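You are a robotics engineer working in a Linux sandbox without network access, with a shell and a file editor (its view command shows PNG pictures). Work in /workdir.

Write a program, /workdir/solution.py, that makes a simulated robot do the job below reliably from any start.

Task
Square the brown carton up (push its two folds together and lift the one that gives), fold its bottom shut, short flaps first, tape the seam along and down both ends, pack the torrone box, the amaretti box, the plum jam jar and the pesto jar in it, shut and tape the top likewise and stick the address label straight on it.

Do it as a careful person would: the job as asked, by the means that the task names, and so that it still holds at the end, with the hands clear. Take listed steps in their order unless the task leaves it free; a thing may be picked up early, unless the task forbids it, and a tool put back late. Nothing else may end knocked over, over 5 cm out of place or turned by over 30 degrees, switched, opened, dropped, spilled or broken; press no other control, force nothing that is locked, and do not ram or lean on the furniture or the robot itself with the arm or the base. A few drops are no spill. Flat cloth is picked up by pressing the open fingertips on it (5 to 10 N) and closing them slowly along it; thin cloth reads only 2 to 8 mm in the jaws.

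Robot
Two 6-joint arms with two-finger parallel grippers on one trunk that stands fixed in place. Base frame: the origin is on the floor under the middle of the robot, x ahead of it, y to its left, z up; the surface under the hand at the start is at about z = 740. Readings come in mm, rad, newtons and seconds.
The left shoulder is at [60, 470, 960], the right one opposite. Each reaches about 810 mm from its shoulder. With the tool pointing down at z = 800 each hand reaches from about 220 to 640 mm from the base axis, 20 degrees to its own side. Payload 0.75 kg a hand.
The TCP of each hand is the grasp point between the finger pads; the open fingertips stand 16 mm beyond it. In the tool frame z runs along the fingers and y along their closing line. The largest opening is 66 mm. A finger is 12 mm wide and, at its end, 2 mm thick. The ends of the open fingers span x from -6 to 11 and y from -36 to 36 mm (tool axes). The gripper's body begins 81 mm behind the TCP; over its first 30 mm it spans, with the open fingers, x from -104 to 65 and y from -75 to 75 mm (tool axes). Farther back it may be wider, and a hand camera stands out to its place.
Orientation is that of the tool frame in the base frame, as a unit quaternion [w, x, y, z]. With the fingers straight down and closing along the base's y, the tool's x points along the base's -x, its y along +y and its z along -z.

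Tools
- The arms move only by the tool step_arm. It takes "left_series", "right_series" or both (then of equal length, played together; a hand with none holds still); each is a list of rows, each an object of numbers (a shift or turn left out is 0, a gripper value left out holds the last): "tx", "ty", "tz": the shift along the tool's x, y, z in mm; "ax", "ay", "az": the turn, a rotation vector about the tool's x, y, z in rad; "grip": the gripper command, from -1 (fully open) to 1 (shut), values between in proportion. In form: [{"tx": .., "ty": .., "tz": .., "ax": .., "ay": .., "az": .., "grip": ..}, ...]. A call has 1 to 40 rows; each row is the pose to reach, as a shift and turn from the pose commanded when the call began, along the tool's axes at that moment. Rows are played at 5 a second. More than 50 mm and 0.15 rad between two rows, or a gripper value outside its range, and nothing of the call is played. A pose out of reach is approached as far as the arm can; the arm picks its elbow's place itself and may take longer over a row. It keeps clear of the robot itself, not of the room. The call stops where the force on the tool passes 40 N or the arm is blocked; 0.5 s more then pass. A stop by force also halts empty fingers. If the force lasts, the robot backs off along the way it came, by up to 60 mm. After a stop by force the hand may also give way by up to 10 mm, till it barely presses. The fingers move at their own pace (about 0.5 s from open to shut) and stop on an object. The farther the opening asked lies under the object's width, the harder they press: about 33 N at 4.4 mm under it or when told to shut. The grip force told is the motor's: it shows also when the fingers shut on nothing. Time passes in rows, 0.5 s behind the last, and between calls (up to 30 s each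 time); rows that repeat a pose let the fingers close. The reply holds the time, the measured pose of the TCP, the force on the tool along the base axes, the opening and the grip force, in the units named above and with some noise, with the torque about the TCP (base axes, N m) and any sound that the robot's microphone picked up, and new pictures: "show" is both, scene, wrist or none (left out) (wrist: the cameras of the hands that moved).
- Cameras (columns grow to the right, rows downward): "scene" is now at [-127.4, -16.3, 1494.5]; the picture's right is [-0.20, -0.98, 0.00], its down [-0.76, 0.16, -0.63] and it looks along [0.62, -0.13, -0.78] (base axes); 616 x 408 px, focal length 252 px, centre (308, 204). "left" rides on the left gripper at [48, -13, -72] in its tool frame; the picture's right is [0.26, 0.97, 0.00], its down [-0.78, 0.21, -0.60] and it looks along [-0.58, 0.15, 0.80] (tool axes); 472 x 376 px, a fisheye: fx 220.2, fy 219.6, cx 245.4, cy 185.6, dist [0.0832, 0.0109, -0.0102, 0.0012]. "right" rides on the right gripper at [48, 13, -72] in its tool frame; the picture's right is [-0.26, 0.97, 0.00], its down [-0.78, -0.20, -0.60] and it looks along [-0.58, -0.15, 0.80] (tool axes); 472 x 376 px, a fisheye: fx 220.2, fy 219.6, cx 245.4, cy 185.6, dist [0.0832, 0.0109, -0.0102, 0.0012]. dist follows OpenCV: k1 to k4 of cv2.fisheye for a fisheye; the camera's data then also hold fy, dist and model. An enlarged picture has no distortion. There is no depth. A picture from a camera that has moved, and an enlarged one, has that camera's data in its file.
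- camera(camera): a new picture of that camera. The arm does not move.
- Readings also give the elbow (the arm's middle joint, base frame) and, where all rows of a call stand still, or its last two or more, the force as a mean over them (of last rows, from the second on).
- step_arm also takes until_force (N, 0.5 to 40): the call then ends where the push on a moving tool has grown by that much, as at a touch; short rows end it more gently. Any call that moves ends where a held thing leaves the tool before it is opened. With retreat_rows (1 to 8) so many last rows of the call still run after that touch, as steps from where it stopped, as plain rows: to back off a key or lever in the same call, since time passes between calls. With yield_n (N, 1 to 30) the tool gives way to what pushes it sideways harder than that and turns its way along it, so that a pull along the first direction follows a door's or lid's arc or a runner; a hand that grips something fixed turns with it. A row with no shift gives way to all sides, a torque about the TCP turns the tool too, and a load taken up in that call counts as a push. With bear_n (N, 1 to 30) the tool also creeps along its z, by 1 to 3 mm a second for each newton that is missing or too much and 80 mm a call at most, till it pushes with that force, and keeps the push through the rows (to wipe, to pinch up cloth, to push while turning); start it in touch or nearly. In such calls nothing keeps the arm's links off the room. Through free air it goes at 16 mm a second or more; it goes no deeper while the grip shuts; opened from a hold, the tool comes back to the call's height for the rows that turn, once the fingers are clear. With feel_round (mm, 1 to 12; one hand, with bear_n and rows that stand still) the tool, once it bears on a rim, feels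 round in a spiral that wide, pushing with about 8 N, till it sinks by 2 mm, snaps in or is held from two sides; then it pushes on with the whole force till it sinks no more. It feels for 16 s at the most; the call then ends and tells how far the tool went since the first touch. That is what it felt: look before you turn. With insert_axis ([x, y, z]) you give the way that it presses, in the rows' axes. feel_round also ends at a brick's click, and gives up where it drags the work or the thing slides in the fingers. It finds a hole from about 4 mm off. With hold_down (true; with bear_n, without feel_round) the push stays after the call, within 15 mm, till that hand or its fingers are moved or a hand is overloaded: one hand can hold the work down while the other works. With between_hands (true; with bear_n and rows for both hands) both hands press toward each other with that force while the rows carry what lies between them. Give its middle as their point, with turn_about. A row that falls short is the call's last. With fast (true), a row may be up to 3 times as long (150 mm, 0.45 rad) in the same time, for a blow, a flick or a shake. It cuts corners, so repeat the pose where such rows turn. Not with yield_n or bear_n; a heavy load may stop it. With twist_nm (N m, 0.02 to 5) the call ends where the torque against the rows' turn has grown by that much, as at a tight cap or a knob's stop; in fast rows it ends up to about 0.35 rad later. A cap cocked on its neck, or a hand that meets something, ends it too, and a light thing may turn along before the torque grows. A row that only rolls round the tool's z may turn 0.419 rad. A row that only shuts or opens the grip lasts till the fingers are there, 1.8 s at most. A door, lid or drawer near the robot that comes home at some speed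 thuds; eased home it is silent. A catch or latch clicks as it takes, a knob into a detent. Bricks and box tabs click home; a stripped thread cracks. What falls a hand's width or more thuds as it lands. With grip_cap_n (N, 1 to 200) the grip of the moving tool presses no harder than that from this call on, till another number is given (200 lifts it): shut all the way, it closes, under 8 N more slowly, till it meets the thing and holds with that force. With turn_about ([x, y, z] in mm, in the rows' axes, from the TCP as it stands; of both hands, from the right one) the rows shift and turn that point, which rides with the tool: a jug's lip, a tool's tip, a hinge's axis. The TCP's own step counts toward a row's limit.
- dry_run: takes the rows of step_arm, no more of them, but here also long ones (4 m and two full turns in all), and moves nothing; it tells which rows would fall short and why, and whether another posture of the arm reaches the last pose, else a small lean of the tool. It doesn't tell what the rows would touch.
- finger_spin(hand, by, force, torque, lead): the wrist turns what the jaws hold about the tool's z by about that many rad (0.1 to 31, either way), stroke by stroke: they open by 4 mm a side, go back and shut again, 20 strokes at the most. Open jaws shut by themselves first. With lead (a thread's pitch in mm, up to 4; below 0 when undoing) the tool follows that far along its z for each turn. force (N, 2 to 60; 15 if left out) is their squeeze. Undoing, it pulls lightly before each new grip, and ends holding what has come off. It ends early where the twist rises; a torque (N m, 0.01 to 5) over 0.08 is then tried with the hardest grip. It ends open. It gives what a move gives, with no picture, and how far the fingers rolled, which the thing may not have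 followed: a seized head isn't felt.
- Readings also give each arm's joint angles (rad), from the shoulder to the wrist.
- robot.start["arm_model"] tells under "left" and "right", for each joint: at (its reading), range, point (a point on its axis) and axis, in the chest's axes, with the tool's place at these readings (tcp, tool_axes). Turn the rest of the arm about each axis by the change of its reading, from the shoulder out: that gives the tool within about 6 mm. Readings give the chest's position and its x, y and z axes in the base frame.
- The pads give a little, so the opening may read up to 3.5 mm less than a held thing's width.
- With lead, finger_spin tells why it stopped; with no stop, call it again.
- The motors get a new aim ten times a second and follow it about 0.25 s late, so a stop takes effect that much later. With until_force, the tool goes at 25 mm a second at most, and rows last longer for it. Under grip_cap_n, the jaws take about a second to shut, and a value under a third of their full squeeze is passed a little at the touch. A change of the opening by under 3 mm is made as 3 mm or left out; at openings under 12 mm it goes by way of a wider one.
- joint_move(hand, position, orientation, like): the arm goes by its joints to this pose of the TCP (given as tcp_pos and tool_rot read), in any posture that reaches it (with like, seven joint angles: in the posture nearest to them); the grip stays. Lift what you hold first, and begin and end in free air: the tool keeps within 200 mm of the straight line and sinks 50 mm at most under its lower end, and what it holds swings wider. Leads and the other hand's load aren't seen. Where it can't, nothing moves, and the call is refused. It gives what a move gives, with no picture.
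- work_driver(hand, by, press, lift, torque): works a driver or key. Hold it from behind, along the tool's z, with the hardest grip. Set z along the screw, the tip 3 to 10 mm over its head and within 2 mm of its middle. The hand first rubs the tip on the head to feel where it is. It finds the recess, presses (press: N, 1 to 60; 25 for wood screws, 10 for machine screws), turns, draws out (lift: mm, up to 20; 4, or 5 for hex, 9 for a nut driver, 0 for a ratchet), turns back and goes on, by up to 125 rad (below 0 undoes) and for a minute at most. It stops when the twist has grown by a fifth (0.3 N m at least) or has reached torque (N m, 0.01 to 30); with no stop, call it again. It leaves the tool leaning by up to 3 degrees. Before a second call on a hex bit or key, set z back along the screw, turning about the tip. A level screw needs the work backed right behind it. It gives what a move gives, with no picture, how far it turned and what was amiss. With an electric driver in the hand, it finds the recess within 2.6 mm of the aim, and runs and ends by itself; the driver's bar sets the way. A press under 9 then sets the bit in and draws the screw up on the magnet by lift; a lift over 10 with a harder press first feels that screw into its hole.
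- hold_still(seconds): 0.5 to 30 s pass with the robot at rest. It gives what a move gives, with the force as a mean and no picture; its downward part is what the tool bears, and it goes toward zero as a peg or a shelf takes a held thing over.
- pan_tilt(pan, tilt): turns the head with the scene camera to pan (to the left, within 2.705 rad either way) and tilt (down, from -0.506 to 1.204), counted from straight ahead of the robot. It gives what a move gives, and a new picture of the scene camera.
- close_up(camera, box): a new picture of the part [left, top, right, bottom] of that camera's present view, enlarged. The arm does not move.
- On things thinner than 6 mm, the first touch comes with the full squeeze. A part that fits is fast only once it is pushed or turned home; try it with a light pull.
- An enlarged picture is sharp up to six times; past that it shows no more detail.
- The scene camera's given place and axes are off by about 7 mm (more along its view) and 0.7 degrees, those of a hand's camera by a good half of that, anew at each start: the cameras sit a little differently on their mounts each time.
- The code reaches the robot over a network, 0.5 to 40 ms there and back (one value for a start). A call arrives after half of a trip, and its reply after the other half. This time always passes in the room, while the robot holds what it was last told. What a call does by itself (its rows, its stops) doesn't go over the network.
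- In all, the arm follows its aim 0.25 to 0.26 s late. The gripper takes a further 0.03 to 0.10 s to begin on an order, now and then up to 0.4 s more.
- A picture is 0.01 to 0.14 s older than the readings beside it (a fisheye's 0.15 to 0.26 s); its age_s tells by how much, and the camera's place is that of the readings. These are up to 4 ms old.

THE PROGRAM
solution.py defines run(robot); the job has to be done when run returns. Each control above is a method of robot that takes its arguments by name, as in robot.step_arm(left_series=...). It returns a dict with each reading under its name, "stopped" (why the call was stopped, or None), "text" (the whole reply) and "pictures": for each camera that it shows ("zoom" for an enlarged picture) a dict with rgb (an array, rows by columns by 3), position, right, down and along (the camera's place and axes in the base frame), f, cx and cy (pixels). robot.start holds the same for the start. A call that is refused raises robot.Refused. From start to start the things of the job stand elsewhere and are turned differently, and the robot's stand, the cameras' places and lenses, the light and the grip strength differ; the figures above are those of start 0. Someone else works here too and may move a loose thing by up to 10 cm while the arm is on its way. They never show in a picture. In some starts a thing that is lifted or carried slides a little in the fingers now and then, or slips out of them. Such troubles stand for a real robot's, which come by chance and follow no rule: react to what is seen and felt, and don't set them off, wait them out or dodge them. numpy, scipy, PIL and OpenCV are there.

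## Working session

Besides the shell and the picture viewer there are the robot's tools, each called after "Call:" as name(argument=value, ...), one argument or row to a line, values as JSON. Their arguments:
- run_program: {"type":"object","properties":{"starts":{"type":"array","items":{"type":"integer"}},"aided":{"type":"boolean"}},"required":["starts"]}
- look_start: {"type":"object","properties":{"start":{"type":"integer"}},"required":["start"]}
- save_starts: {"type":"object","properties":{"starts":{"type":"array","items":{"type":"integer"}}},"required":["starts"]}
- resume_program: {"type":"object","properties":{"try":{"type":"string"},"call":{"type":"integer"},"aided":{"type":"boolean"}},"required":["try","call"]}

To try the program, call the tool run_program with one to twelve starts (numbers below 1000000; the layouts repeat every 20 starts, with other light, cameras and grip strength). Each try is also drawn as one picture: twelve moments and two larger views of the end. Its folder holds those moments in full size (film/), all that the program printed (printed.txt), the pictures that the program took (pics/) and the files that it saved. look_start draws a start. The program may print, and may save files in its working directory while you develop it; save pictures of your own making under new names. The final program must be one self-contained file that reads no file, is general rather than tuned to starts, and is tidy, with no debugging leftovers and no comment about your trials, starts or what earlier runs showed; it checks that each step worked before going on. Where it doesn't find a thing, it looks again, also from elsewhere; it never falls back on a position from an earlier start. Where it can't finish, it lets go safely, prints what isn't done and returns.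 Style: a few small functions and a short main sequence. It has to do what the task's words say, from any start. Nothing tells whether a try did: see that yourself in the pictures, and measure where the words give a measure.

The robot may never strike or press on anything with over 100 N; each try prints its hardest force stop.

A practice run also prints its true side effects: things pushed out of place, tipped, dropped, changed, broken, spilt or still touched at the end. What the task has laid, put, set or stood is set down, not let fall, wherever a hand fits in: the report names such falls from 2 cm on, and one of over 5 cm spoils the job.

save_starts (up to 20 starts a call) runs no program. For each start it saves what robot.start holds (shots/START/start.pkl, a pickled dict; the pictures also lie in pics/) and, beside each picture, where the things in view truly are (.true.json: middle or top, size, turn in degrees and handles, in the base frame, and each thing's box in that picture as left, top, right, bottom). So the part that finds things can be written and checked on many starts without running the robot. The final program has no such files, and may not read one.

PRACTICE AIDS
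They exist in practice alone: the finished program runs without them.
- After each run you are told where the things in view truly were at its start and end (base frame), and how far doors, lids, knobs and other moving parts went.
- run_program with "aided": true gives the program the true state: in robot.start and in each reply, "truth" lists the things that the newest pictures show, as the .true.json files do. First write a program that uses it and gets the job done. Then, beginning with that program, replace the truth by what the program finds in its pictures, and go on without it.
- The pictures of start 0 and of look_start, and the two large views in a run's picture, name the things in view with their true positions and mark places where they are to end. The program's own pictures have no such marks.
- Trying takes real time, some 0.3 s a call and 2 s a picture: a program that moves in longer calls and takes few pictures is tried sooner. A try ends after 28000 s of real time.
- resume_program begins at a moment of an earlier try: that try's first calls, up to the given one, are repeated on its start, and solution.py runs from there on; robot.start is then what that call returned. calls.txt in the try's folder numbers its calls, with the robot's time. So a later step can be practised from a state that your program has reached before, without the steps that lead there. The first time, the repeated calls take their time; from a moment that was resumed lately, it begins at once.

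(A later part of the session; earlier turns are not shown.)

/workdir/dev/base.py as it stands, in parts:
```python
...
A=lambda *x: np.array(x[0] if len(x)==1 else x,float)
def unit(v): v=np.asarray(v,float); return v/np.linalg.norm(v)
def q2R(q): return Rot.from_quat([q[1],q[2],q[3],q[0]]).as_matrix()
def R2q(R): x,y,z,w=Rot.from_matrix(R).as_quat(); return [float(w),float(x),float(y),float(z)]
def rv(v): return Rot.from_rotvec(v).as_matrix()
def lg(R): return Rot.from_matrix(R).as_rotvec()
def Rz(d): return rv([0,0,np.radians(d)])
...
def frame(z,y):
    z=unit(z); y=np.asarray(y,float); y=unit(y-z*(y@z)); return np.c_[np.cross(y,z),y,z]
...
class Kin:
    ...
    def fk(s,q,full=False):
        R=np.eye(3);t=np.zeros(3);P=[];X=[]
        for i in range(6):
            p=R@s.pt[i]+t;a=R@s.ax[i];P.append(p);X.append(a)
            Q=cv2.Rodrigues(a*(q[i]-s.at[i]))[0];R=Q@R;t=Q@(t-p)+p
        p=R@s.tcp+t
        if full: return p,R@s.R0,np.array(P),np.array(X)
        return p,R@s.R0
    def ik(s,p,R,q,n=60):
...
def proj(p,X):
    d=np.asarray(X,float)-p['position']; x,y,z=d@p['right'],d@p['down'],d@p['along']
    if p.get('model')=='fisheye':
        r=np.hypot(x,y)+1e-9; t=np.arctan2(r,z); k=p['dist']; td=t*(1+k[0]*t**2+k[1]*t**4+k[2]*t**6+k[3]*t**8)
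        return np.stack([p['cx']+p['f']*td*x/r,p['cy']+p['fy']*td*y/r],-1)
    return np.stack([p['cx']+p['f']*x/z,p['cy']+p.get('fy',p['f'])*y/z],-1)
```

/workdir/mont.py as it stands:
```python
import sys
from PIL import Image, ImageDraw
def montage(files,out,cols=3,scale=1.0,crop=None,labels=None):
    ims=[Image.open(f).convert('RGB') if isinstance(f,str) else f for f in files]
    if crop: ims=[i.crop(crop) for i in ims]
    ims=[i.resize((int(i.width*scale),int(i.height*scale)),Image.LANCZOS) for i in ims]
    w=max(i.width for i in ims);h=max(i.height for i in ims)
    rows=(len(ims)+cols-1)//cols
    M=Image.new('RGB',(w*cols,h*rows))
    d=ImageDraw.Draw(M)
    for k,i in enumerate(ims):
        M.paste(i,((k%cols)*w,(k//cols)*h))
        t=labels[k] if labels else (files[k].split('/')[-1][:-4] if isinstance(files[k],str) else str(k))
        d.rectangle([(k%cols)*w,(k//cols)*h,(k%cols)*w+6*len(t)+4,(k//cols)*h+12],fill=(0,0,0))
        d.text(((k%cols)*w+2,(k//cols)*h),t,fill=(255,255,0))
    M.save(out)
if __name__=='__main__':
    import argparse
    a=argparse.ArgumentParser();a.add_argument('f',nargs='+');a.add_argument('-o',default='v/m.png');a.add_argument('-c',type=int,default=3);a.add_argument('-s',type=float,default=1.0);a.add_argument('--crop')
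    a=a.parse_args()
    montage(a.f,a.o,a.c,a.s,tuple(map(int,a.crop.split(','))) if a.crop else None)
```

View /workdir/v/a.png

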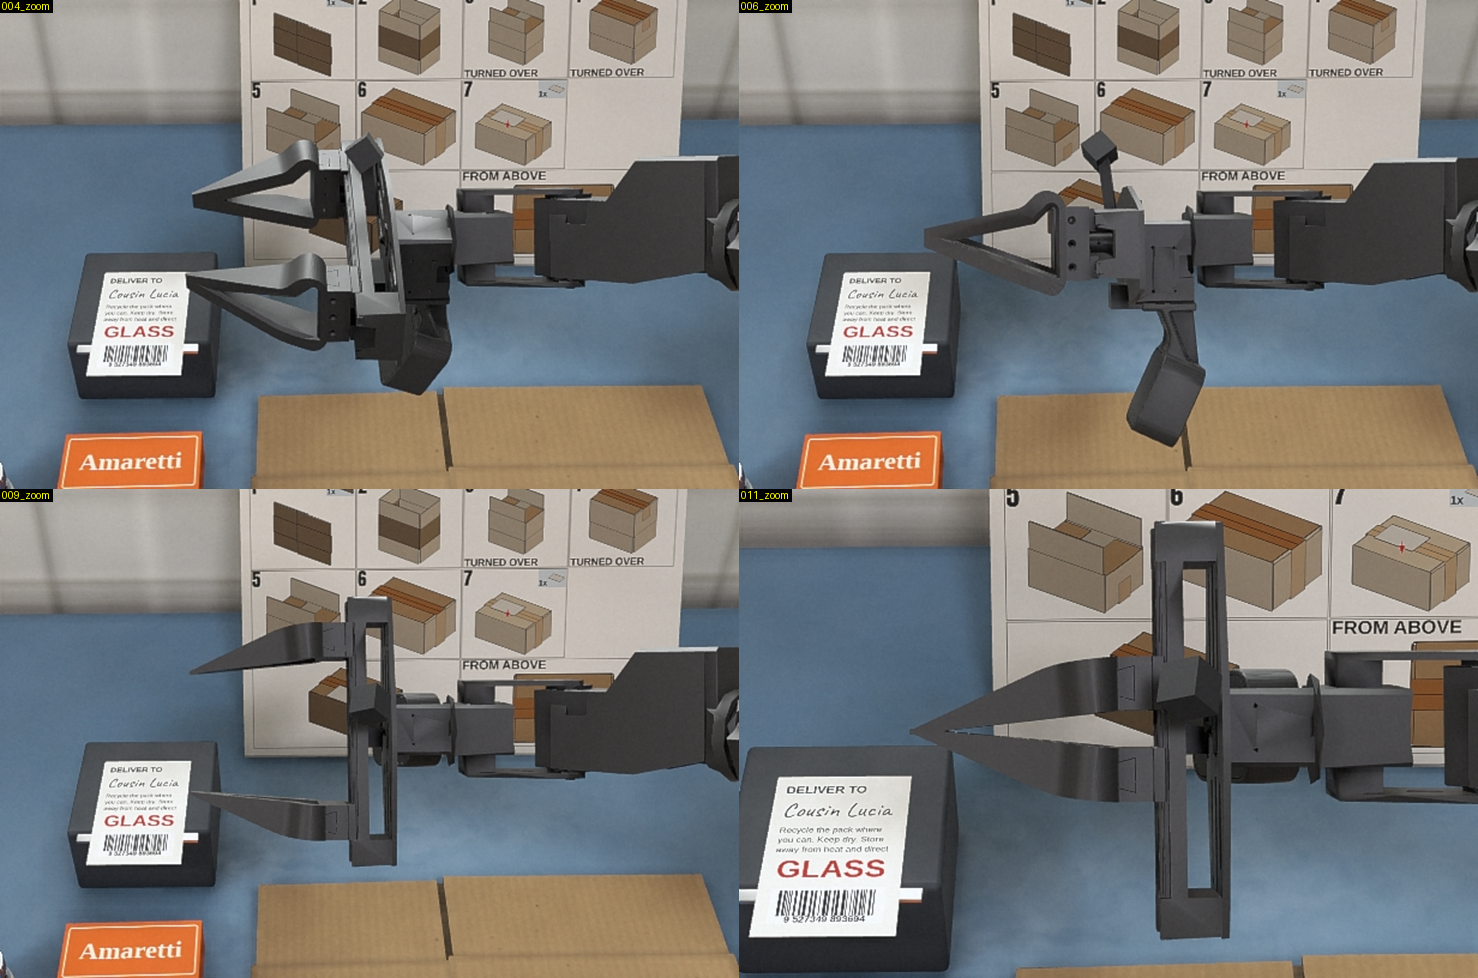

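```bash
cd /workdir; cat >> dev/base.py <<'E'
import pickle
class Log:
    """wraps the robot; keeps every call and reply (without pixels) in log.pkl"""
    def __init__(s,robot):
        s.r=robot; s.start=robot.start; s.Refused=robot.Refused; s.f=open('log.pkl','wb'); s.put('start',{},robot.start)
    def put(s,name,kw,r):
        d={k:v for k,v in r.items() if k!='pictures'}
        d['pictures']={c:{a:b for a,b in p.items() if a!='rgb'} for c,p in r.get('pictures',{}).items()}
        pickle.dump((name,kw,d),s.f); s.f.flush()
    def note(s,**kw): pickle.dump(('note',kw,None),s.f); s.f.flush()
    def __getattr__(s,name):
        def call(**kw):
            r=getattr(s.r,name)(**kw); s.put(name,kw,r); return r
        return call
def readlog(run):
    out=[];f=open(run+'/log.pkl','rb')
    while True:
        try: out.append(pickle.load(f))
        except EOFError: return out
E
cat > solution.py <<'E'
import sys; sys.path.insert(0,'/workdir/dev')
from base import *
def run(robot):
    robot=Log(robot); rng=np.random.default_rng(1)
    robot.pan_tilt(pan=0,tilt=0.8)
    for hand,sg in (('right',-1),('left',1)):
        other='left' if hand=='right' else 'right'
        robot.joint_move(hand=other,position=[300,-sg*500,1100],orientation=[0,0,1,0])
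        K=Kin(robot.start['arm_model'][hand]); q=K.at.copy(); n=0
        while n<22:
            p=A(rng.uniform(280,480),rng.uniform(-350,50) if sg<0 else rng.uniform(-150,250),rng.uniform(930,1080))
            c=A(345,-150 if sg<0 else -60,745)+rng.normal(0,30,3)*[1,1,0]
            z=unit(A(0,0,-1)+rng.normal(0,0.45,3)*[1,1,0]+A(0,-sg*0.3,0)); y=Rz(rng.uniform(-180,180))@A(0,1,0)
            R=frame(z,y)
            cp=p+R@A(48,-13*sg,-72); al=R@unit([-.58,.15*sg,.8]); up=R@unit([.78,-.21*sg,.6])
            if unit(c-cp)@unit(al+0.35*up)<0.93: continue
            q1,e=K.ik(p,R,K.at)
            if e>1 or np.any(q1<K.rng[:,0]+.25) or np.any(q1>K.rng[:,1]-.25) or q1[4]<0.25: continue
            try: robot.joint_move(hand=hand,position=list(p),orientation=R2q(R),like=list(np.insert(q1,2,0)))
            except robot.Refused as x: continue
            robot.note(hand=hand,p=p,R=R); n+=1
            for k in range(2):
                t=rng.uniform(-22,22,3); a=rng.uniform(-.07,.07,3)
                row=dict(zip(('tx','ty','tz','ax','ay','az'),map(float,np.r_[t,a])))
                r=robot.step_arm(**{hand+'_series':[row]*(1+2*k)})
                p=p+R@t; R=R@rv(a); robot.note(hand=hand,p=p,R=R)
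            robot.camera(camera=hand)
E
```

```text
(no output)
```

Call:
run_program(
  starts=[4,24],
  aided=true,
)

```text
start 4: the program ran to its end; ended at 196 s after 179 calls; force stops 0; side effects: none; picture: runs/005_start4/film.png
truly, at the start (base frame, mm): brown carton middle [345.0, -70.0, 742.0], turned -90.0 degrees; torrone box middle [310.0, 145.0, 755.0], turned -89.0 degrees; brown carton inside top [295.0, -70.0, 823.0], turned -90.0 degrees; amaretti box middle [393.0, 140.0, 758.0], turned -89.0 degrees; plum jam jar middle [227.0, 105.0, 770.0], turned -90.0 degrees; pesto jar middle [364.0, 256.0, 770.0], turned -9.0 degrees; address label middle [505.0, 140.0, 815.0], turned -90.0 degrees; brown carton left wall middle [345.0, -35.0, 748.0], turned to 2.0 degrees (shut 90.0, open 0.0); brown carton back wall middle [345.0, -230.0, 751.0], turned to 178.0 degrees (shut 90.0, open 0.0); brown carton front bottom flap middle [249.0, -70.0, 742.0], turned to 0.0 degrees (shut 90.0, open 0.0); brown carton left bottom flap middle [253.0, -35.0, 748.0], turned to 0.0 degrees (shut 90.0, open 0.0); brown carton back bottom flap middle [249.0, -230.0, 751.0], turned to 0.0 degrees (shut 90.0, open 0.0); brown carton front top flap middle [441.0, -70.0, 742.0], turned to 0.0 degrees (shut 90.0, open 0.0); brown carton left top flap middle [437.0, -35.0, 748.0], turned to 0.0 degrees (shut 90.0, open 0.0); brown carton back top flap middle [441.0, -230.0, 751.0], turned to 0.0 degrees (shut 90.0, open 0.0); label feeder middle [531.0, 140.0, 777.0], turned -90.0 degrees
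truly, at the end (base frame, mm): brown carton middle [345.0, -70.0, 742.0], turned -90.0 degrees; torrone box middle [310.0, 145.0, 755.0], turned -89.0 degrees; brown carton inside top [295.0, -70.0, 823.0], turned -90.0 degrees; amaretti box middle [393.0, 140.0, 758.0], turned -89.0 degrees; plum jam jar middle [227.0, 105.0, 770.0], turned -90.0 degrees; pesto jar middle [364.0, 256.0, 770.0], turned -9.0 degrees; address label middle [505.0, 140.0, 815.0], turned -90.0 degrees; label feeder middle [531.0, 140.0, 777.0], turned -90.0 degrees; brown carton left wall middle [345.0, -35.0, 748.0], turned to 2.0 degrees (shut 90.0, open 0.0); brown carton left top flap middle [437.0, -35.0, 748.0], turned to 0.0 degrees (shut 90.0, open 0.0); brown carton left bottom flap middle [253.0, -35.0, 748.0], turned to 0.0 degrees (shut 90.0, open 0.0); brown carton front top flap middle [441.0, -70.0, 742.0], turned to 0.0 degrees (shut 90.0, open 0.0); brown carton front bottom flap middle [249.0, -70.0, 742.0], turned to 0.0 degrees (shut 90.0, open 0.0); red tape gun middle [369.0, -446.0, 769.0], turned 10.0 degrees; brown carton right wall middle [345.0, -265.0, 745.0], turned to 2.0 degrees (shut 90.0, open 0.0); brown carton right bottom flap middle [253.0, -265.0, 745.0], turned to -0.0 degrees (shut 90.0, open 0.0)
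truly, parts that move: brown carton left wall turns from 90 (shut) to 0 (open) degrees: 2 at the start, 2 to 2 on the way, 2 at the end; brown carton back wall turns from 90 (shut) to 0 (open) degrees: 178 at the start, 178 to 178 on the way, 178 at the end; brown carton front bottom flap turns from 90 (shut) to 0 (open) degrees: 0 at the start, 0 to 0 on the way, 0 at the end; brown carton left bottom flap turns from 90 (shut) to 0 (open) degrees: 0 at the start, 0 to 0 on the way, 0 at the end; brown carton back bottom flap turns from 90 (shut) to 0 (open) degrees: 0 at the start, 0 to 0 on the way, 0 at the end; brown carton front top flap turns from 90 (shut) to 0 (open) degrees: 0 at the start, 0 to 0 on the way, 0 at the end; brown carton left top flap turns from 90 (shut) to 0 (open) degrees: 0 at the start, 0 to 0 on the way, 0 at the end; brown carton back top flap turns from 90 (shut) to 0 (open) degrees: 0 at the start, 0 to 0 on the way, 0 at the end

start 24: the program ran to its end; ended at 198 s after 179 calls; force stops 0; side effects: none; picture: runs/005_start24/film.png
truly, at the start (base frame, mm): brown carton middle [345.0, -70.0, 742.0], turned -90.0 degrees; torrone box middle [310.0, 145.0, 755.0], turned -89.0 degrees; brown carton inside top [295.0, -70.0, 823.0], turned -90.0 degrees; amaretti box middle [393.0, 140.0, 758.0], turned -89.0 degrees; plum jam jar middle [227.0, 105.0, 770.0], turned -90.0 degrees; pesto jar middle [364.0, 256.0, 770.0], turned -9.0 degrees; address label middle [505.0, 140.0, 815.0], turned -90.0 degrees; brown carton left bottom flap middle [253.0, -35.0, 748.0], turned to 0.0 degrees (shut 90.0, open 0.0); brown carton front bottom flap middle [249.0, -70.0, 742.0], turned to 0.0 degrees (shut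 90.0, open 0.0); brown carton left wall middle [345.0, -35.0, 748.0], turned to 2.0 degrees (shut 90.0, open 0.0); brown carton back bottom flap middle [249.0, -230.0, 751.0], turned to 0.0 degrees (shut 90.0, open 0.0); brown carton back wall middle [345.0, -230.0, 751.0], turned to 178.0 degrees (shut 90.0, open 0.0); brown carton left top flap middle [437.0, -35.0, 748.0], turned to 0.0 degrees (shut 90.0, open 0.0); label feeder middle [531.0, 140.0, 777.0], turned -90.0 degrees; brown carton front top flap middle [441.0, -70.0, 742.0], turned to 0.0 degrees (shut 90.0, open 0.0); brown carton back top flap middle [441.0, -230.0, 751.0], turned to 0.0 degrees (shut 90.0, open 0.0)
truly, at the end (base frame, mm): brown carton middle [345.0, -70.0, 742.0], turned -90.0 degrees; torrone box middle [310.0, 145.0, 755.0], turned -89.0 degrees; brown carton inside top [295.0, -70.0, 823.0], turned -90.0 degrees; amaretti box middle [393.0, 140.0, 758.0], turned -89.0 degrees; plum jam jar middle [227.0, 105.0, 770.0], turned -90.0 degrees; pesto jar middle [364.0, 256.0, 770.0], turned -9.0 degrees; address label middle [505.0, 140.0, 815.0], turned -90.0 degrees; label feeder middle [531.0, 140.0, 777.0], turned -90.0 degrees; brown carton left wall middle [345.0, -35.0, 748.0], turned to 2.0 degrees (shut 90.0, open 0.0); brown carton left top flap middle [437.0, -35.0, 748.0], turned to 0.0 degrees (shut 90.0, open 0.0); brown carton left bottom flap middle [253.0, -35.0, 748.0], turned to 0.0 degrees (shut 90.0, open 0.0); brown carton front top flap middle [441.0, -70.0, 742.0], turned to 0.0 degrees (shut 90.0, open 0.0); brown carton front bottom flap middle [249.0, -70.0, 742.0], turned to 0.0 degrees (shut 90.0, open 0.0); red tape gun middle [369.0, -446.0,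 769.0], turned 10.0 degrees; brown carton right wall middle [345.0, -265.0, 745.0], turned to 2.0 degrees (shut 90.0, open 0.0); brown carton right bottom flap middle [253.0, -265.0, 745.0], turned to -0.0 degrees (shut 90.0, open 0.0)
truly, parts that move: brown carton left bottom flap turns from 90 (shut) to 0 (open) degrees: 0 at the start, 0 to 0 on the way, 0 at the end; brown carton front bottom flap turns from 90 (shut) to 0 (open) degrees: 0 at the start, 0 to 0 on the way, 0 at the end; brown carton left wall turns from 90 (shut) to 0 (open) degrees: 2 at the start, 2 to 2 on the way, 2 at the end; brown carton back bottom flap turns from 90 (shut) to 0 (open) degrees: 0 at the start, 0 to 0 on the way, 0 at the end; brown carton back wall turns from 90 (shut) to 0 (open) degrees: 178 at the start, 178 to 178 on the way, 178 at the end; brown carton left top flap turns from 90 (shut) to 0 (open) degrees: 0 at the start, 0 to 0 on the way, 0 at the end; brown carton front top flap turns from 90 (shut) to 0 (open) degrees: 0 at the start, 0 to 0 on the way, 0 at the end; brown carton back top flap turns from 90 (shut) to 0 (open) degrees: 0 at the start, 0 to 0 on the way, 0 at the end
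```

```bash
cd /workdir; stat -c '%n %w %y' runs/005_start4/solution.py runs/005_start4/log.pkl runs/005_start24/solution.py runs/005_start24/log.pkl; cat > dev/fitarm.py <<'E'
import sys; sys.path.insert(0,'/workdir/dev')
from base import *
np.set_printoptions(precision=3,suppress=True,linewidth=200)
for run in sys.argv[1:]:
  L=readlog(run); st=L[0][2]
  for hand in ('right','left'):
    K=Kin(st['arm_model'][hand],(0,0,960)); D=[]
    for i,(n,kw,r) in enumerate(L):
        if n=='note' and kw['hand']==hand:
            r=L[i-1][2]; q=A(r[hand+'_joint angles'])[[0,1,3,4,5,6]]
            p,R,P,X=K.fk(q,True); pm=A(r[hand+'_tcp_pos']); Rm=q2R(r[hand+'_tool_rot'])
            qm,_=K.ik(pm,Rm,q); qc,e=K.ik(kw['p'],kw['R'],q)
            J=np.r_[np.cross(X,(p-P)/1000).T,X.T]
            tau=J.T@np.r_[r[hand+'_wrist_force'],r[hand+'_wrist_torque']]
            # gravity regressors
            pts=[P[2],P[4],p,p+R[:,0]*100]; own=[2,4,6,6]
            G=np.array([[np.cross(X[j],(c-P[j])/1000)[2] if j<o else 0 for j in range(6)] for c,o in zip(pts,own)])
            D.append((np.linalg.norm(p-pm),np.degrees(np.linalg.norm(lg(R@Rm.T))),qc-qm,tau,G,q))
    print(run,hand,'fk err',np.max([d[0] for d in D]),np.max([d[1] for d in D]))
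    E=np.array([d[2] for d in D]);T=np.array([d[3] for d in D]);G=np.array([d[4] for d in D])
    for j in range(6):
        M=np.c_[T[:,j],np.ones(len(T)),G[:,:,j]]
        c=np.linalg.lstsq(M,E[:,j],rcond=1e-4)[0]
        print(j,'kp',round(-1/c[0],1),'c',c[1:]*1000,'res mrad',round(1000*np.std(E[:,j]-M@c),2),'err std',round(1000*E[:,j].std(),1),'tau pct',np.percentile(T[:,j],[0,10,25,75,90,100]))
E
python3 dev/fitarm.py runs/005_start4 runs/005_start24
```

```text
runs/005_start4/solution.py 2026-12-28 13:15:29.880881511 +0000 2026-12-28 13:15:29.887840954 +0000
runs/005_start4/log.pkl 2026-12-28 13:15:31.064881561 +0000 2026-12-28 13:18:03.792888003 +0000
runs/005_start24/solution.py 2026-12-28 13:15:29.688881503 +0000 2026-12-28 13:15:29.691701744 +0000
runs/005_start24/log.pkl 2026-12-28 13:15:31.020881559 +0000 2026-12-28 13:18:05.496888075 +0000
runs/005_start4 right fk err 1.0088002705491963 0.19904888371197232
0 kp 736.1 c [-1.3  0.   0.   0.   0. ] res mrad 5.24 err std 5.3 tau pct [-1.078 -0.691 -0.373  0.328  0.575  1.641]
1 kp -450.2 c [  61.418 -288.786  303.22   -75.565   35.81 ] res mrad 8.96 err std 9.5 tau pct [-1.185 -0.453 -0.091  0.52   0.864  1.357]
2 kp 232.1 c [13.801 -0.    78.387  2.964 -1.395] res mrad 3.44 err std 8.7 tau pct [-2.455 -2.048 -1.655  1.83   2.343  2.884]
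3 kp -245.0 c [ 0.002  0.    -0.015 65.945 -1.591] res mrad 3.59 err std 5.2 tau pct [-0.616 -0.211 -0.132  0.159  0.313  0.51 ]
4 kp -1077.1 c [  0.935   0.      0.     73.453 -16.153] res mrad 3.13 err std 4.1 tau pct [-2.085 -1.58  -1.087  1.144  1.636  2.335]
5 kp 12.6 c [-0.543  0.     0.    -0.064 44.215] res mrad 3.79 err std 7.7 tau pct [-0.154 -0.094 -0.073  0.064  0.108  0.152]
runs/005_start4 left fk err 1.1912519984616832 0.20680167534890442
0 kp 697.3 c [-0.168  0.     0.     0.     0.   ] res mrad 4.99 err std 5.1 tau pct [-1.482 -0.952 -0.66   0.419  0.707  1.256]
1 kp 280.6 c [ -6.22    3.054 -27.246  50.685 -11.344] res mrad 10.28 err std 10.8 tau pct [-1.354 -0.88  -0.105  0.514  1.073  2.115]
2 kp 245.3 c [ 8.046 -0.    71.274 -2.26  -3.961] res mrad 5.2 err std 9.5 tau pct [-3.039 -2.022 -1.562  1.869  2.381  3.155]
3 kp -183.2 c [-1.147 -0.     0.042 80.18  -8.633] res mrad 5.75 err std 7.3 tau pct [-0.564 -0.344 -0.236  0.232  0.38   0.592]
4 kp -1751.1 c [ 0.795 -0.     0.    25.294 21.268] res mrad 4.61 err std 5.3 tau pct [-3.164 -1.427 -1.075  1.063  1.538  2.917]
5 kp 14.1 c [-0.106 -0.     0.     0.001 -1.35 ] res mrad 6.35 err std 8.6 tau pct [-0.154 -0.107 -0.056  0.074  0.119  0.153]
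runs/005_start24 right fk err 0.9124666663223232 0.20874835478714643
0 kp 477.4 c [-0.891  0.     0.     0.     0.   ] res mrad 5.31 err std 5.4 tau pct [-0.92  -0.545 -0.393  0.327  0.656  1.49 ]
1 kp -1263.1 c [  61.597 -288.239  299.132  -72.747   36.319] res mrad 9.19 err std 9.7 tau pct [-1.419 -0.46  -0.082  0.402  0.982  1.396]
2 kp 217.9 c [ 1.832 -0.    32.683  8.133 -1.923] res mrad 3.73 err std 8.9 tau pct [-2.44  -1.919 -1.707  1.838  2.347  2.886]
3 kp -267.3 c [-0.267 -0.    -0.029 61.407 -5.586] res mrad 3.77 err std 5.0 tau pct [-0.699 -0.294 -0.123  0.193  0.294  0.489]
4 kp -903.3 c [  0.363  -0.      0.     75.299 -11.454] res mrad 3.29 err std 4.5 tau pct [-2.045 -1.413 -1.111  1.154  1.671  2.293]
5 kp 12.8 c [ 0.629 -0.     0.    -0.011 13.133] res mrad 4.13 err std 7.5 tau pct [-0.16  -0.09  -0.073  0.072  0.094  0.122]
runs/005_start24 left fk err 1.0127186232475711 0.20175088578370734
0 kp 696.5 c [-0.299  0.     0.     0.     0.   ] res mrad 4.07 err std 4.2 tau pct [-1.48  -1.009 -0.631  0.359  0.745  1.16 ]
1 kp 317.1 c [ -6.845   6.223 -17.217  42.059 -13.061] res mrad 10.72 err std 11.1 tau pct [-1.295 -0.841 -0.313  0.426  0.796  1.993]
2 kp 199.0 c [ 16.07    0.    107.79  -30.962  20.01 ] res mrad 3.78 err std 10.2 tau pct [-3.044 -1.951 -1.645  1.915  2.112  2.752]
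3 kp -203.9 c [-1.043 -0.     0.002 69.639  1.4  ] res mrad 4.94 err std 6.8 tau pct [-0.582 -0.377 -0.163  0.255  0.365  0.438]
4 kp -683.8 c [ 0.809 -0.     0.    25.135  3.683] res mrad 4.71 err std 5.2 tau pct [-3.334 -1.399 -1.066  1.113  1.367  2.29 ]
5 kp 14.0 c [ -0.112  -0.      0.     -0.    -23.47 ] res mrad 5.97 err std 8.8 tau pct [-0.178 -0.119 -0.059  0.081  0.122  0.157]
```

```bash
cd /workdir; cat > dev/plot.py <<'E'
import numpy as np, cv2
def scatter(panels,out,cols=3,w=420,h=300):
    """panels: list of (title,[(x,y,style)...]); style '.' or '-'"""
    C=[(200,0,0),(0,140,0),(0,0,220),(0,140,200),(160,0,160),(90,90,90),(140,140,0)]
    rows=(len(panels)+cols-1)//cols; im=np.full((rows*h,cols*w,3),255,np.uint8)
    for k,(t,S) in enumerate(panels):
        ox,oy=(k%cols)*w,(k//cols)*h
        X=np.concatenate([np.ravel(s[0]) for s in S]);Y=np.concatenate([np.ravel(s[1]) for s in S])
        x0,x1,y0,y1=np.nanmin(X),np.nanmax(X)+1e-9,np.nanmin(Y),np.nanmax(Y)+1e-9
        f=lambda x,y:(int(ox+45+(x-x0)/(x1-x0)*(w-55)),int(oy+h-22-(y-y0)/(y1-y0)*(h-42)))
        cv2.rectangle(im,f(x0,y0),f(x1,y1),(180,180,180))
        if y0<0<y1: cv2.line(im,f(x0,0),f(x1,0),(210,210,210))
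        if x0<0<x1: cv2.line(im,f(0,y0),f(0,y1),(210,210,210))
        T=lambda s,p:cv2.putText(im,s,p,0,0.38,(0,0,0),1,cv2.LINE_AA)
        T(t,(ox+50,oy+13));T('%.3g'%y1,(ox,oy+25));T('%.3g'%y0,(ox,oy+h-22));T('%.4g'%x0,(ox+40,oy+h-8));T('%.4g'%x1,(ox+w-50,oy+h-8))
        for i,s in enumerate(S):
            P=[f(a,b) for a,b in zip(s[0],s[1]) if np.isfinite(a+b)]
            if len(s)>2 and s[2]=='-': cv2.polylines(im,[np.array(P)],False,C[i%7],1,cv2.LINE_AA)
            else:
                for p in P: cv2.circle(im,p,2,C[i%7],-1)
    cv2.imwrite(out,im)
E
cat > dev/fitarm.py <<'E'
import sys; sys.path.insert(0,'/workdir/dev')
from base import *
from plot import scatter
np.set_printoptions(precision=3,suppress=True,linewidth=200)
D=[]
for run in sys.argv[1:]:
  L=readlog(run); st=L[0][2]
  for hand in ('right','left'):
    K=Kin(st['arm_model'][hand],(0,0,960)); prev=K.at
    for i,(n,kw,r) in enumerate(L):
        if n=='note' and kw['hand']==hand:
            r=L[i-1][2]; q=A(r[hand+'_joint angles'])[[0,1,3,4,5,6]]
            p,R,P,X=K.fk(q,True); pm=A(r[hand+'_tcp_pos']); Rm=q2R(r[hand+'_tool_rot'])
            qm,_=K.ik(pm,Rm,q); qc,e=K.ik(kw['p'],kw['R'],q)
            J=np.r_[np.cross(X,(p-P)/1000).T,X.T]
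            tau=J.T@np.r_[r[hand+'_wrist_force'],r[hand+'_wrist_torque']]
            pts=[P[2],P[4],p]; own=[2,4,6]; m=[1.5,1.2,0.5]
            G=sum(mm*9.81*np.array([np.cross(X[j],(c-P[j])/1000)[2] if j<o else 0 for j in range(6)]) for c,o,mm in zip(pts,own,m))
            D.append((1000*(qc-qm),1000*(qc-prev),tau,G,L[i-1][0]=='joint_move'))
            prev=qc
E,M,T,G,jm=[np.array([d[k] for d in D]) for k in range(5)]
pan=[]
for j in range(6):
    pan.append((f'j{j} err vs move',[(np.clip(M[~jm,j],-100,100),E[~jm,j]),(np.clip(M[jm,j],-110,110),E[jm,j])]))
    pan.append((f'j{j} err vs tau',[(T[~jm,j],E[~jm,j]),(T[jm,j],E[jm,j])]))
    pan.append((f'j{j} err vs G',[(G[M[:,j]>0,j],E[M[:,j]>0,j]),(G[M[:,j]<0,j],E[M[:,j]<0,j])]))
scatter(pan,'v/a.png',3,400,210)
E
python3 dev/fitarm.py runs/005_start4 runs/005_start24
```

```text
(no output)
```

View /workdir/v/a.png

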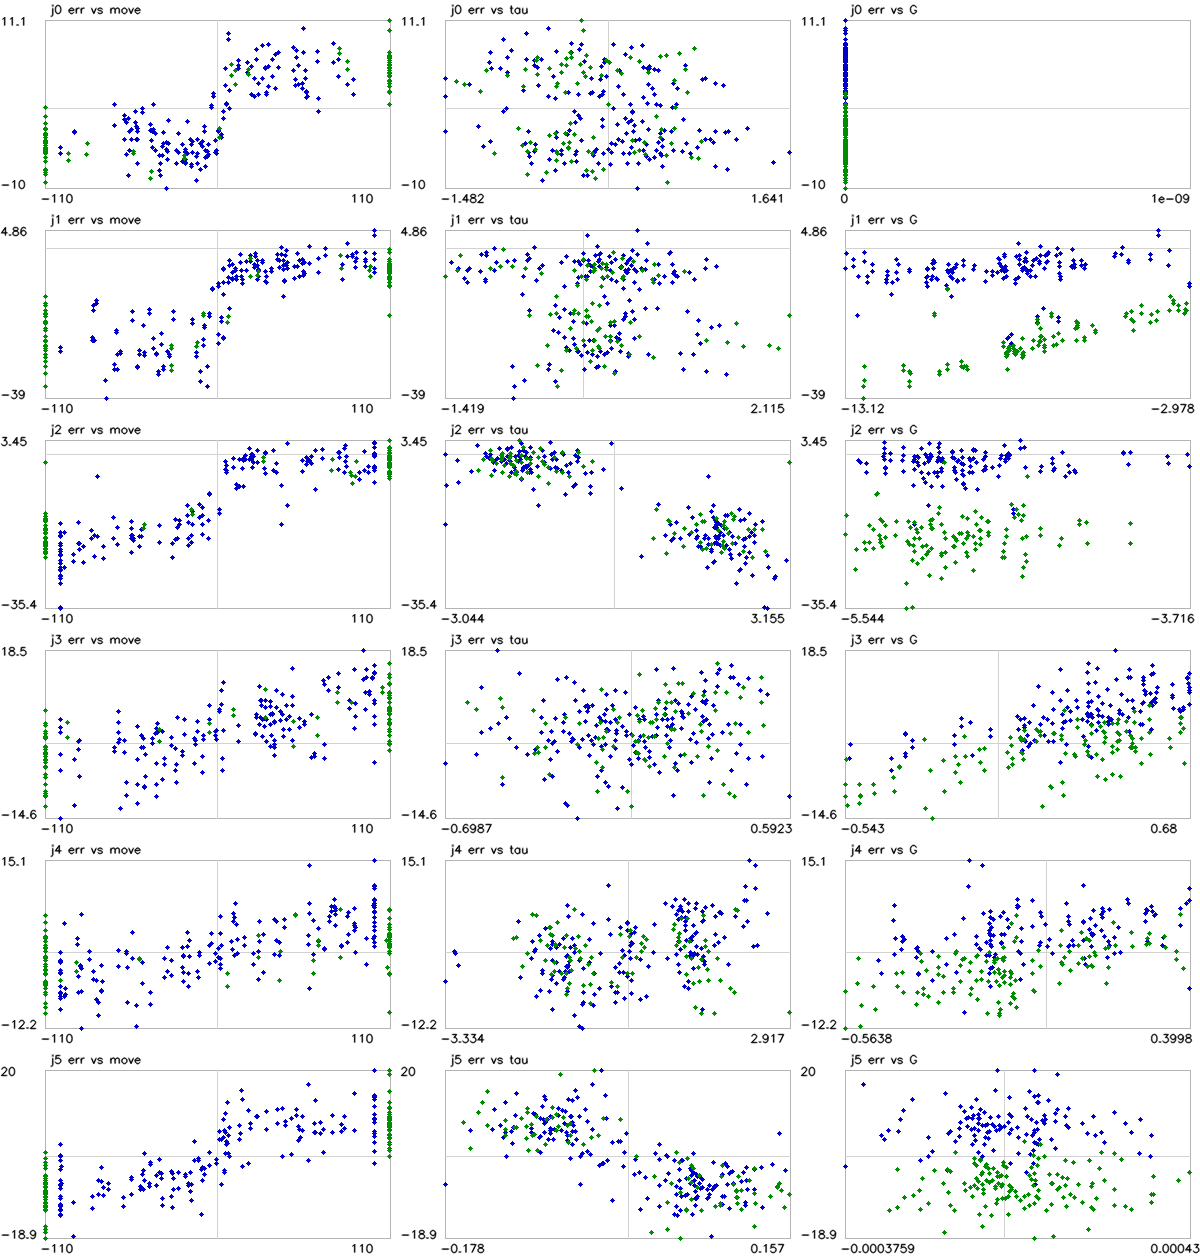

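```bash
cd /workdir; cat >> dev/base.py <<'E'
import json,glob
def loadpic(f):
    p=json.load(open(f[:-4]+'.json'))
    for k in ('position','right','down','along','dist'):
        if k in p: p[k]=A(p[k])
    p['rgb']=cv2.imread(f)[:,:,::-1].copy(); return p
def ortho(p,x0,x1,y0,y1,z,s=1.0):
    xs=np.arange(x1,x0,-s);ys=np.arange(y1,y0,-s)
    X=np.stack([*np.meshgrid(xs,ys,indexing='ij'),np.full((len(xs),len(ys)),z)],-1)
    uv=proj(p,X).astype(np.float32)
    return cv2.remap(p['rgb'],uv[...,0]-0.5,uv[...,1]-0.5,cv2.INTER_LINEAR)
def draw(p,segs,col=(255,0,0),im=None,k=1):
    if im is None: im=cv2.resize(p['rgb'],None,fx=k,fy=k,interpolation=cv2.INTER_CUBIC)
    for a,b in segs:
        P=proj(p,A(a)+np.linspace(0,1,12)[:,None]*(A(b)-A(a)))
        cv2.polylines(im,[np.clip((P*k-0.5)*16,-1e6,1e6).astype(np.int32)],False,col,1,cv2.LINE_AA,4)
    return im
E
cat > dev/t1.py <<'E'
import sys; sys.path[:0]=['/workdir/dev','/workdir']
from base import *
from mont import montage
from PIL import Image
fs=sorted(glob.glob('runs/005_start4/pics/*right.png'))[1:7]+sorted(glob.glob('runs/005_start4/pics/*left.png'))[1:4]
S=[]
for P in ([(213,45,749),(477,45,749),(477,-112,752),(213,-112,752)],[(209,-118,753),(481,-118,753),(481,-345,752),(209,-345,752)]):
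    S+=[(P[i],P[(i+1)%4]) for i in range(4)]
montage([Image.fromarray(draw(loadpic(f),S)) for f in fs],'v/a.png',3)
E
python3 dev/t1.py
```

```text
(no output)
```

View /workdir/v/a.png

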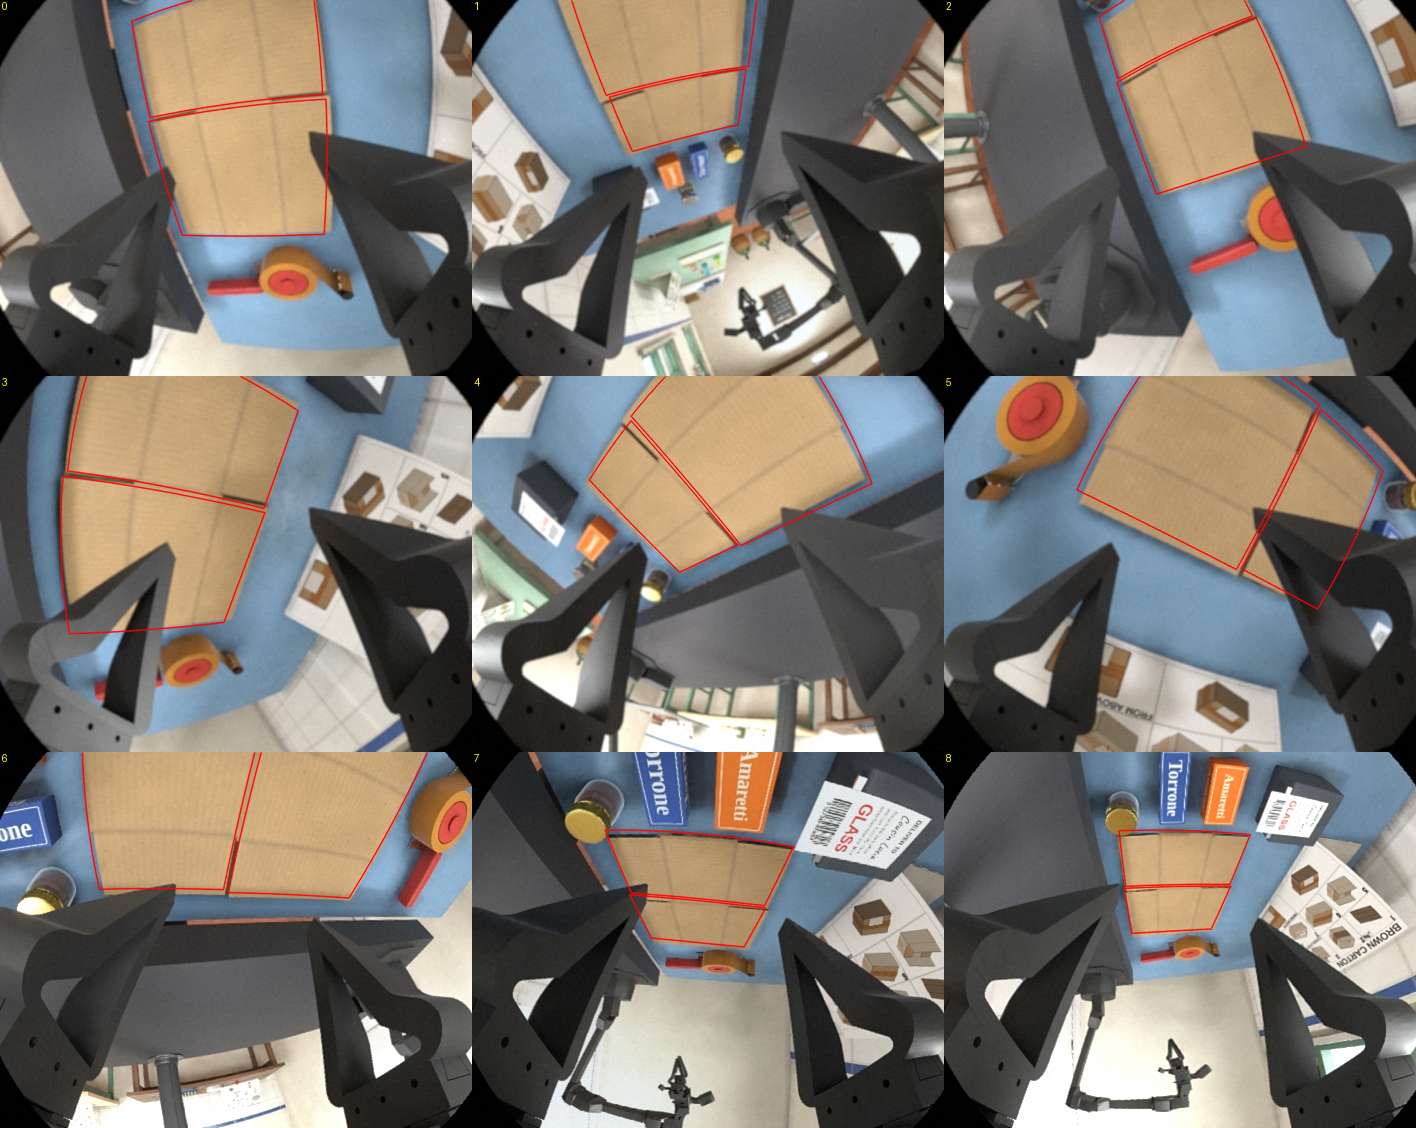

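```bash
cd /workdir; cat > dev/t2.py <<'E'
import sys; sys.path[:0]=['/workdir/dev','/workdir']
from base import *
from scipy.optimize import least_squares
from scipy.ndimage import map_coordinates as mc
np.set_printoptions(precision=2,suppress=True,linewidth=200)
def moved(p,x):
    q=dict(p); R=rv(x[3:]); q['position']=p['position']+x[:3]
    for k in ('right','down','along'): q[k]=R@p[k]
    return q
def model(g):
    # outline, counter-clockwise from above; g: offsets
    return [((213-g[0],42,749.5),(213-g[0],-110,752)),((209-g[1],-120,753),(209-g[1],-342,752.5)),((215,-342-g[2],752.5),(285,-342-g[2],752.5)),((295,-345-g[3],750),(395,-345-g[3],750)),((405,-342-g[2],752.5),(475,-342-g[2],752.5)),
      ((481+g[4],-342,752.5),(481+g[4],-120,753)),((477+g[5],-110,752),(477+g[5],42,749.5)),((472,42+g[6],748),(405,42+g[6],748)),((395,45+g[7],747),(295,45+g[7],747)),((285,42+g[6],748),(218,42+g[6],748))]
def samples(g):
    X=[];N=[]
    for a,b in model(g):
        a,b=A(a),A(b);n=int(np.linalg.norm(b-a)/8);d=unit(b-a)
        for t in np.linspace(0,1,n): X.append(a+t*(b-a));N.append([d[1],-d[0],0])
    return np.array(X),np.array(N)
def fit(p):
    im=cv2.GaussianBlur(p['rgb'].astype(np.float32),(0,0),0.6); ch=(im[...,0]-im[...,2]); rel=ch/(im.sum(2)+20)
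    X,N=samples(np.zeros(8)); x=np.zeros(6); T=np.c_[-N[:,1],N[:,0],N[:,2]]
    for rad in (16,10,5,3,3):
        q=moved(p,x); u=proj(q,X); t=proj(q,X+T)-u; t/=np.linalg.norm(t,axis=1)[:,None]; n=np.c_[t[:,1],-t[:,0]]
        n*=np.sign(np.sum(n*(proj(q,X+N)-u),1))[:,None]
        s=np.arange(-rad-3,rad+3.01,0.25); P=u[:,None]+s[None,:,None]*n[:,None]-0.5
        v=mc(ch,[P[...,1],P[...,0]],order=1,cval=np.nan); w=mc(rel,[P[...,1],P[...,0]],order=1,cval=np.nan)
        gr=v[:,10:-14]-v[:,14:-10]; ok=(w[:,:-24]>0.07)&(w[:,24:]<-0.05)
        gr=np.where(ok&np.isfinite(gr),gr,0); k=gr.argmax(1); good=gr.max(1)>8
        tgt=u+s[12:-12][k][:,None]*n
        f=lambda x:np.r_[np.sum((proj(moved(p,x),X[good])-tgt[good])*n[good],1),x[:3]/20,x[3:]/0.1]
        r=least_squares(f,x,loss='soft_l1',f_scale=0.5,x_scale=[1,1,1,.003,.003,.003]); x=r.x
    return x,np.median(np.abs(r.fun)),good,tgt,n
out={}
for run in sys.argv[1:]:
  L=[l for l in readlog(run) if l[0]!='note']
  for i,(n,kw,r) in enumerate(L):
    if n=='camera':
        h=kw['camera']; p=loadpic(f'{run}/pics/{i:03d}_{h}.png'); x,e,good,tgt,nn=fit(p)
        R=q2R(r[h+'_tool_rot'])
        out.setdefault((run,h),[]).append(dict(p={k:v for k,v in p.items() if k!='rgb'},x=x,good=good,tgt=tgt,n=nn,r=r,prev=L[i-2][2]))
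pickle.dump(out,open('dev/cal.pkl','wb'))
for k,v in out.items():
    print(k)
    for d in v[:7]:
        r=d['r'];h=k[1];R=q2R(r[h+'_tool_rot']);x=d['x'];dt=x[:3]+np.cross(x[3:],A(r[h+'_tcp_pos'])-d['p']['position'])
        print(d['good'].sum(),'tcp err',dt,'rot base',np.degrees(x[3:]),'rot tool',np.degrees(R.T@x[3:]))
E
python3 dev/t2.py runs/005_start4 runs/005_start24
```

```text
Traceback (most recent call last):
  File "/workdir/dev/t2.py", line 39, in <module>
    h=kw['camera']; p=loadpic(f'{run}/pics/{i:03d}_{h}.png'); x,e,good,tgt,nn=fit(p)
                      ~~~~~~~^^^^^^^^^^^^^^^^^^^^^^^^^^^^^^^
  File "/workdir/dev/base.py", line 67, in loadpic
    p=json.load(open(f[:-4]+'.json'))
                ~~~~^^^^^^^^^^^^^^^^
FileNotFoundError: [Errno 2] No such file or directory: 'runs/005_start4/pics/006_right.json'
```

```bash
cd /workdir; python3 - <<'E'
s=open('dev/t2.py').read()
s=s.replace("  for i,(n,kw,r) in enumerate(L):","  fs=iter([f for f in sorted(glob.glob(run+'/pics/*.png')) if '/000_' not in f and 'scene' not in f])\n  for i,(n,kw,r) in enumerate(L):").replace("loadpic(f'{run}/pics/{i:03d}_{h}.png')","loadpic(next(fs))")
open('dev/t2.py','w').write(s)
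E
python3 dev/t2.py runs/005_start4 runs/005_start24
```

```text
Traceback (most recent call last):
  File "/workdir/dev/t2.py", line 41, in <module>
    R=q2R(r[h+'_tool_rot'])
          ~^^^^^^^^^^^^^^^
KeyError: 'right_tool_rot'
```

```bash
cd /workdir; sed -i "s/        R=q2R(r\[h+'_tool_rot'\])$/        r=L[i-1][2]/" dev/t2.py; python3 dev/t2.py runs/005_start4 runs/005_start24
```

```text
('runs/005_start4', 'right')
104 tcp err [-2.39  3.24 -1.16] rot base [-0.81  0.97 -1.29] rot tool [ 0.74 -0.54  1.56]
101 tcp err [-2.72  5.03 -1.82] rot base [-1.05  2.47 -0.56] rot tool [-2.09  0.22  1.76]
103 tcp err [ 8.48  0.14 -5.18] rot base [ 1.11  3.33 -1.34] rot tool [2.48 0.91 2.67]
100 tcp err [ 8.18 -1.37 -4.11] rot base [-0.2   1.37 -2.67] rot tool [ 1.46 -0.68  2.53]
110 tcp err [ 0.87 -4.77 -4.56] rot base [-0.29  2.07 -1.63] rot tool [-1.07 -1.29  2.06]
97 tcp err [-10.83   0.94   7.27] rot base [-1.05  0.09 -1.32] rot tool [0.13 0.47 1.62]
134 tcp err [-5.78  4.04  2.8 ] rot base [-0.61  1.59 -0.33] rot tool [0.93 0.86 1.19]
('runs/005_start4', 'left')
80 tcp err [ 5.28 -5.29  0.41] rot base [ 1.25 -0.72 -1.47] rot tool [1.48 0.18 1.42]
128 tcp err [-3.07 -4.01 -2.4 ] rot base [ 0.89 -0.9  -1.29] rot tool [0.02 0.94 1.55]
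140 tcp err [ 4.06 -2.77 -4.69] rot base [ 0.81 -0.87 -1.35] rot tool [-0.11  0.53  1.72]
120 tcp err [ 1.68 -7.07 -1.14] rot base [ 1.17 -0.68 -1.56] rot tool [1.51 0.04 1.4 ]
131 tcp err [-0.18 -4.27 -0.34] rot base [ 0.47 -1.3  -1.08] rot tool [ 0.11 -0.05  1.75]
103 tcp err [-10.23  -2.15  -5.23] rot base [ 0.26 -2.37 -0.89] rot tool [ 0.34 -1.11  2.26]
120 tcp err [ 5.95 -2.81 -2.73] rot base [ 0.37  0.17 -1.42] rot tool [-0.47  0.76  1.17]
('runs/005_start24', 'right')
102 tcp err [-5.85 -0.42  4.83] rot base [-0.91  1.22 -1.18] rot tool [ 1.01 -0.62  1.52]
101 tcp err [3.96 4.25 3.15] rot base [-0.9   2.04 -0.44] rot tool [-1.74  0.22  1.46]
100 tcp err [ 3.73 -3.93  0.91] rot base [ 1.02  3.3  -1.07] rot tool [2.56 0.79 2.43]
99 tcp err [ 4.9  -6.55  0.47] rot base [-0.54  2.05 -2.62] rot tool [ 2.2  -0.49  2.5 ]
102 tcp err [ 0.81 -0.91  2.71] rot base [-0.1   1.87 -1.5 ] rot tool [-0.82 -1.22  1.9 ]
95 tcp err [-6.28 -0.37 13.54] rot base [-1.14 -0.86 -1.01] rot tool [ 0.94 -0.1   1.47]
131 tcp err [-2.7  -2.34  5.17] rot base [-0.97  1.91  0.03] rot tool [1.52 0.98 1.14]
('runs/005_start24', 'left')
77 tcp err [ 2.06 -3.99  5.98] rot base [ 0.88 -0.82 -1.08] rot tool [1.06 0.41 1.15]
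124 tcp err [-3.01 -6.11  4.38] rot base [ 1.11 -1.26 -0.9 ] rot tool [-0.45  1.22  1.38]
135 tcp err [ 2.44 -5.63  1.65] rot base [ 0.88 -1.15 -0.88] rot tool [-0.53  0.74  1.43]
118 tcp err [-0.59 -5.17  5.56] rot base [ 1.03 -0.84 -1.22] rot tool [1.26 0.31 1.25]
123 tcp err [-4.05  1.43 -0.37] rot base [ 0.14 -1.22 -1.05] rot tool [-0.02  0.22  1.6 ]
99 tcp err [-4.9   3.07 -3.12] rot base [ 0.31 -1.85 -0.89] rot tool [ 0.16 -0.78  1.92]
116 tcp err [13.35 -1.31  0.6 ] rot base [ 0.73  0.48 -1.3 ] rot tool [-0.73  1.07  0.89]
```

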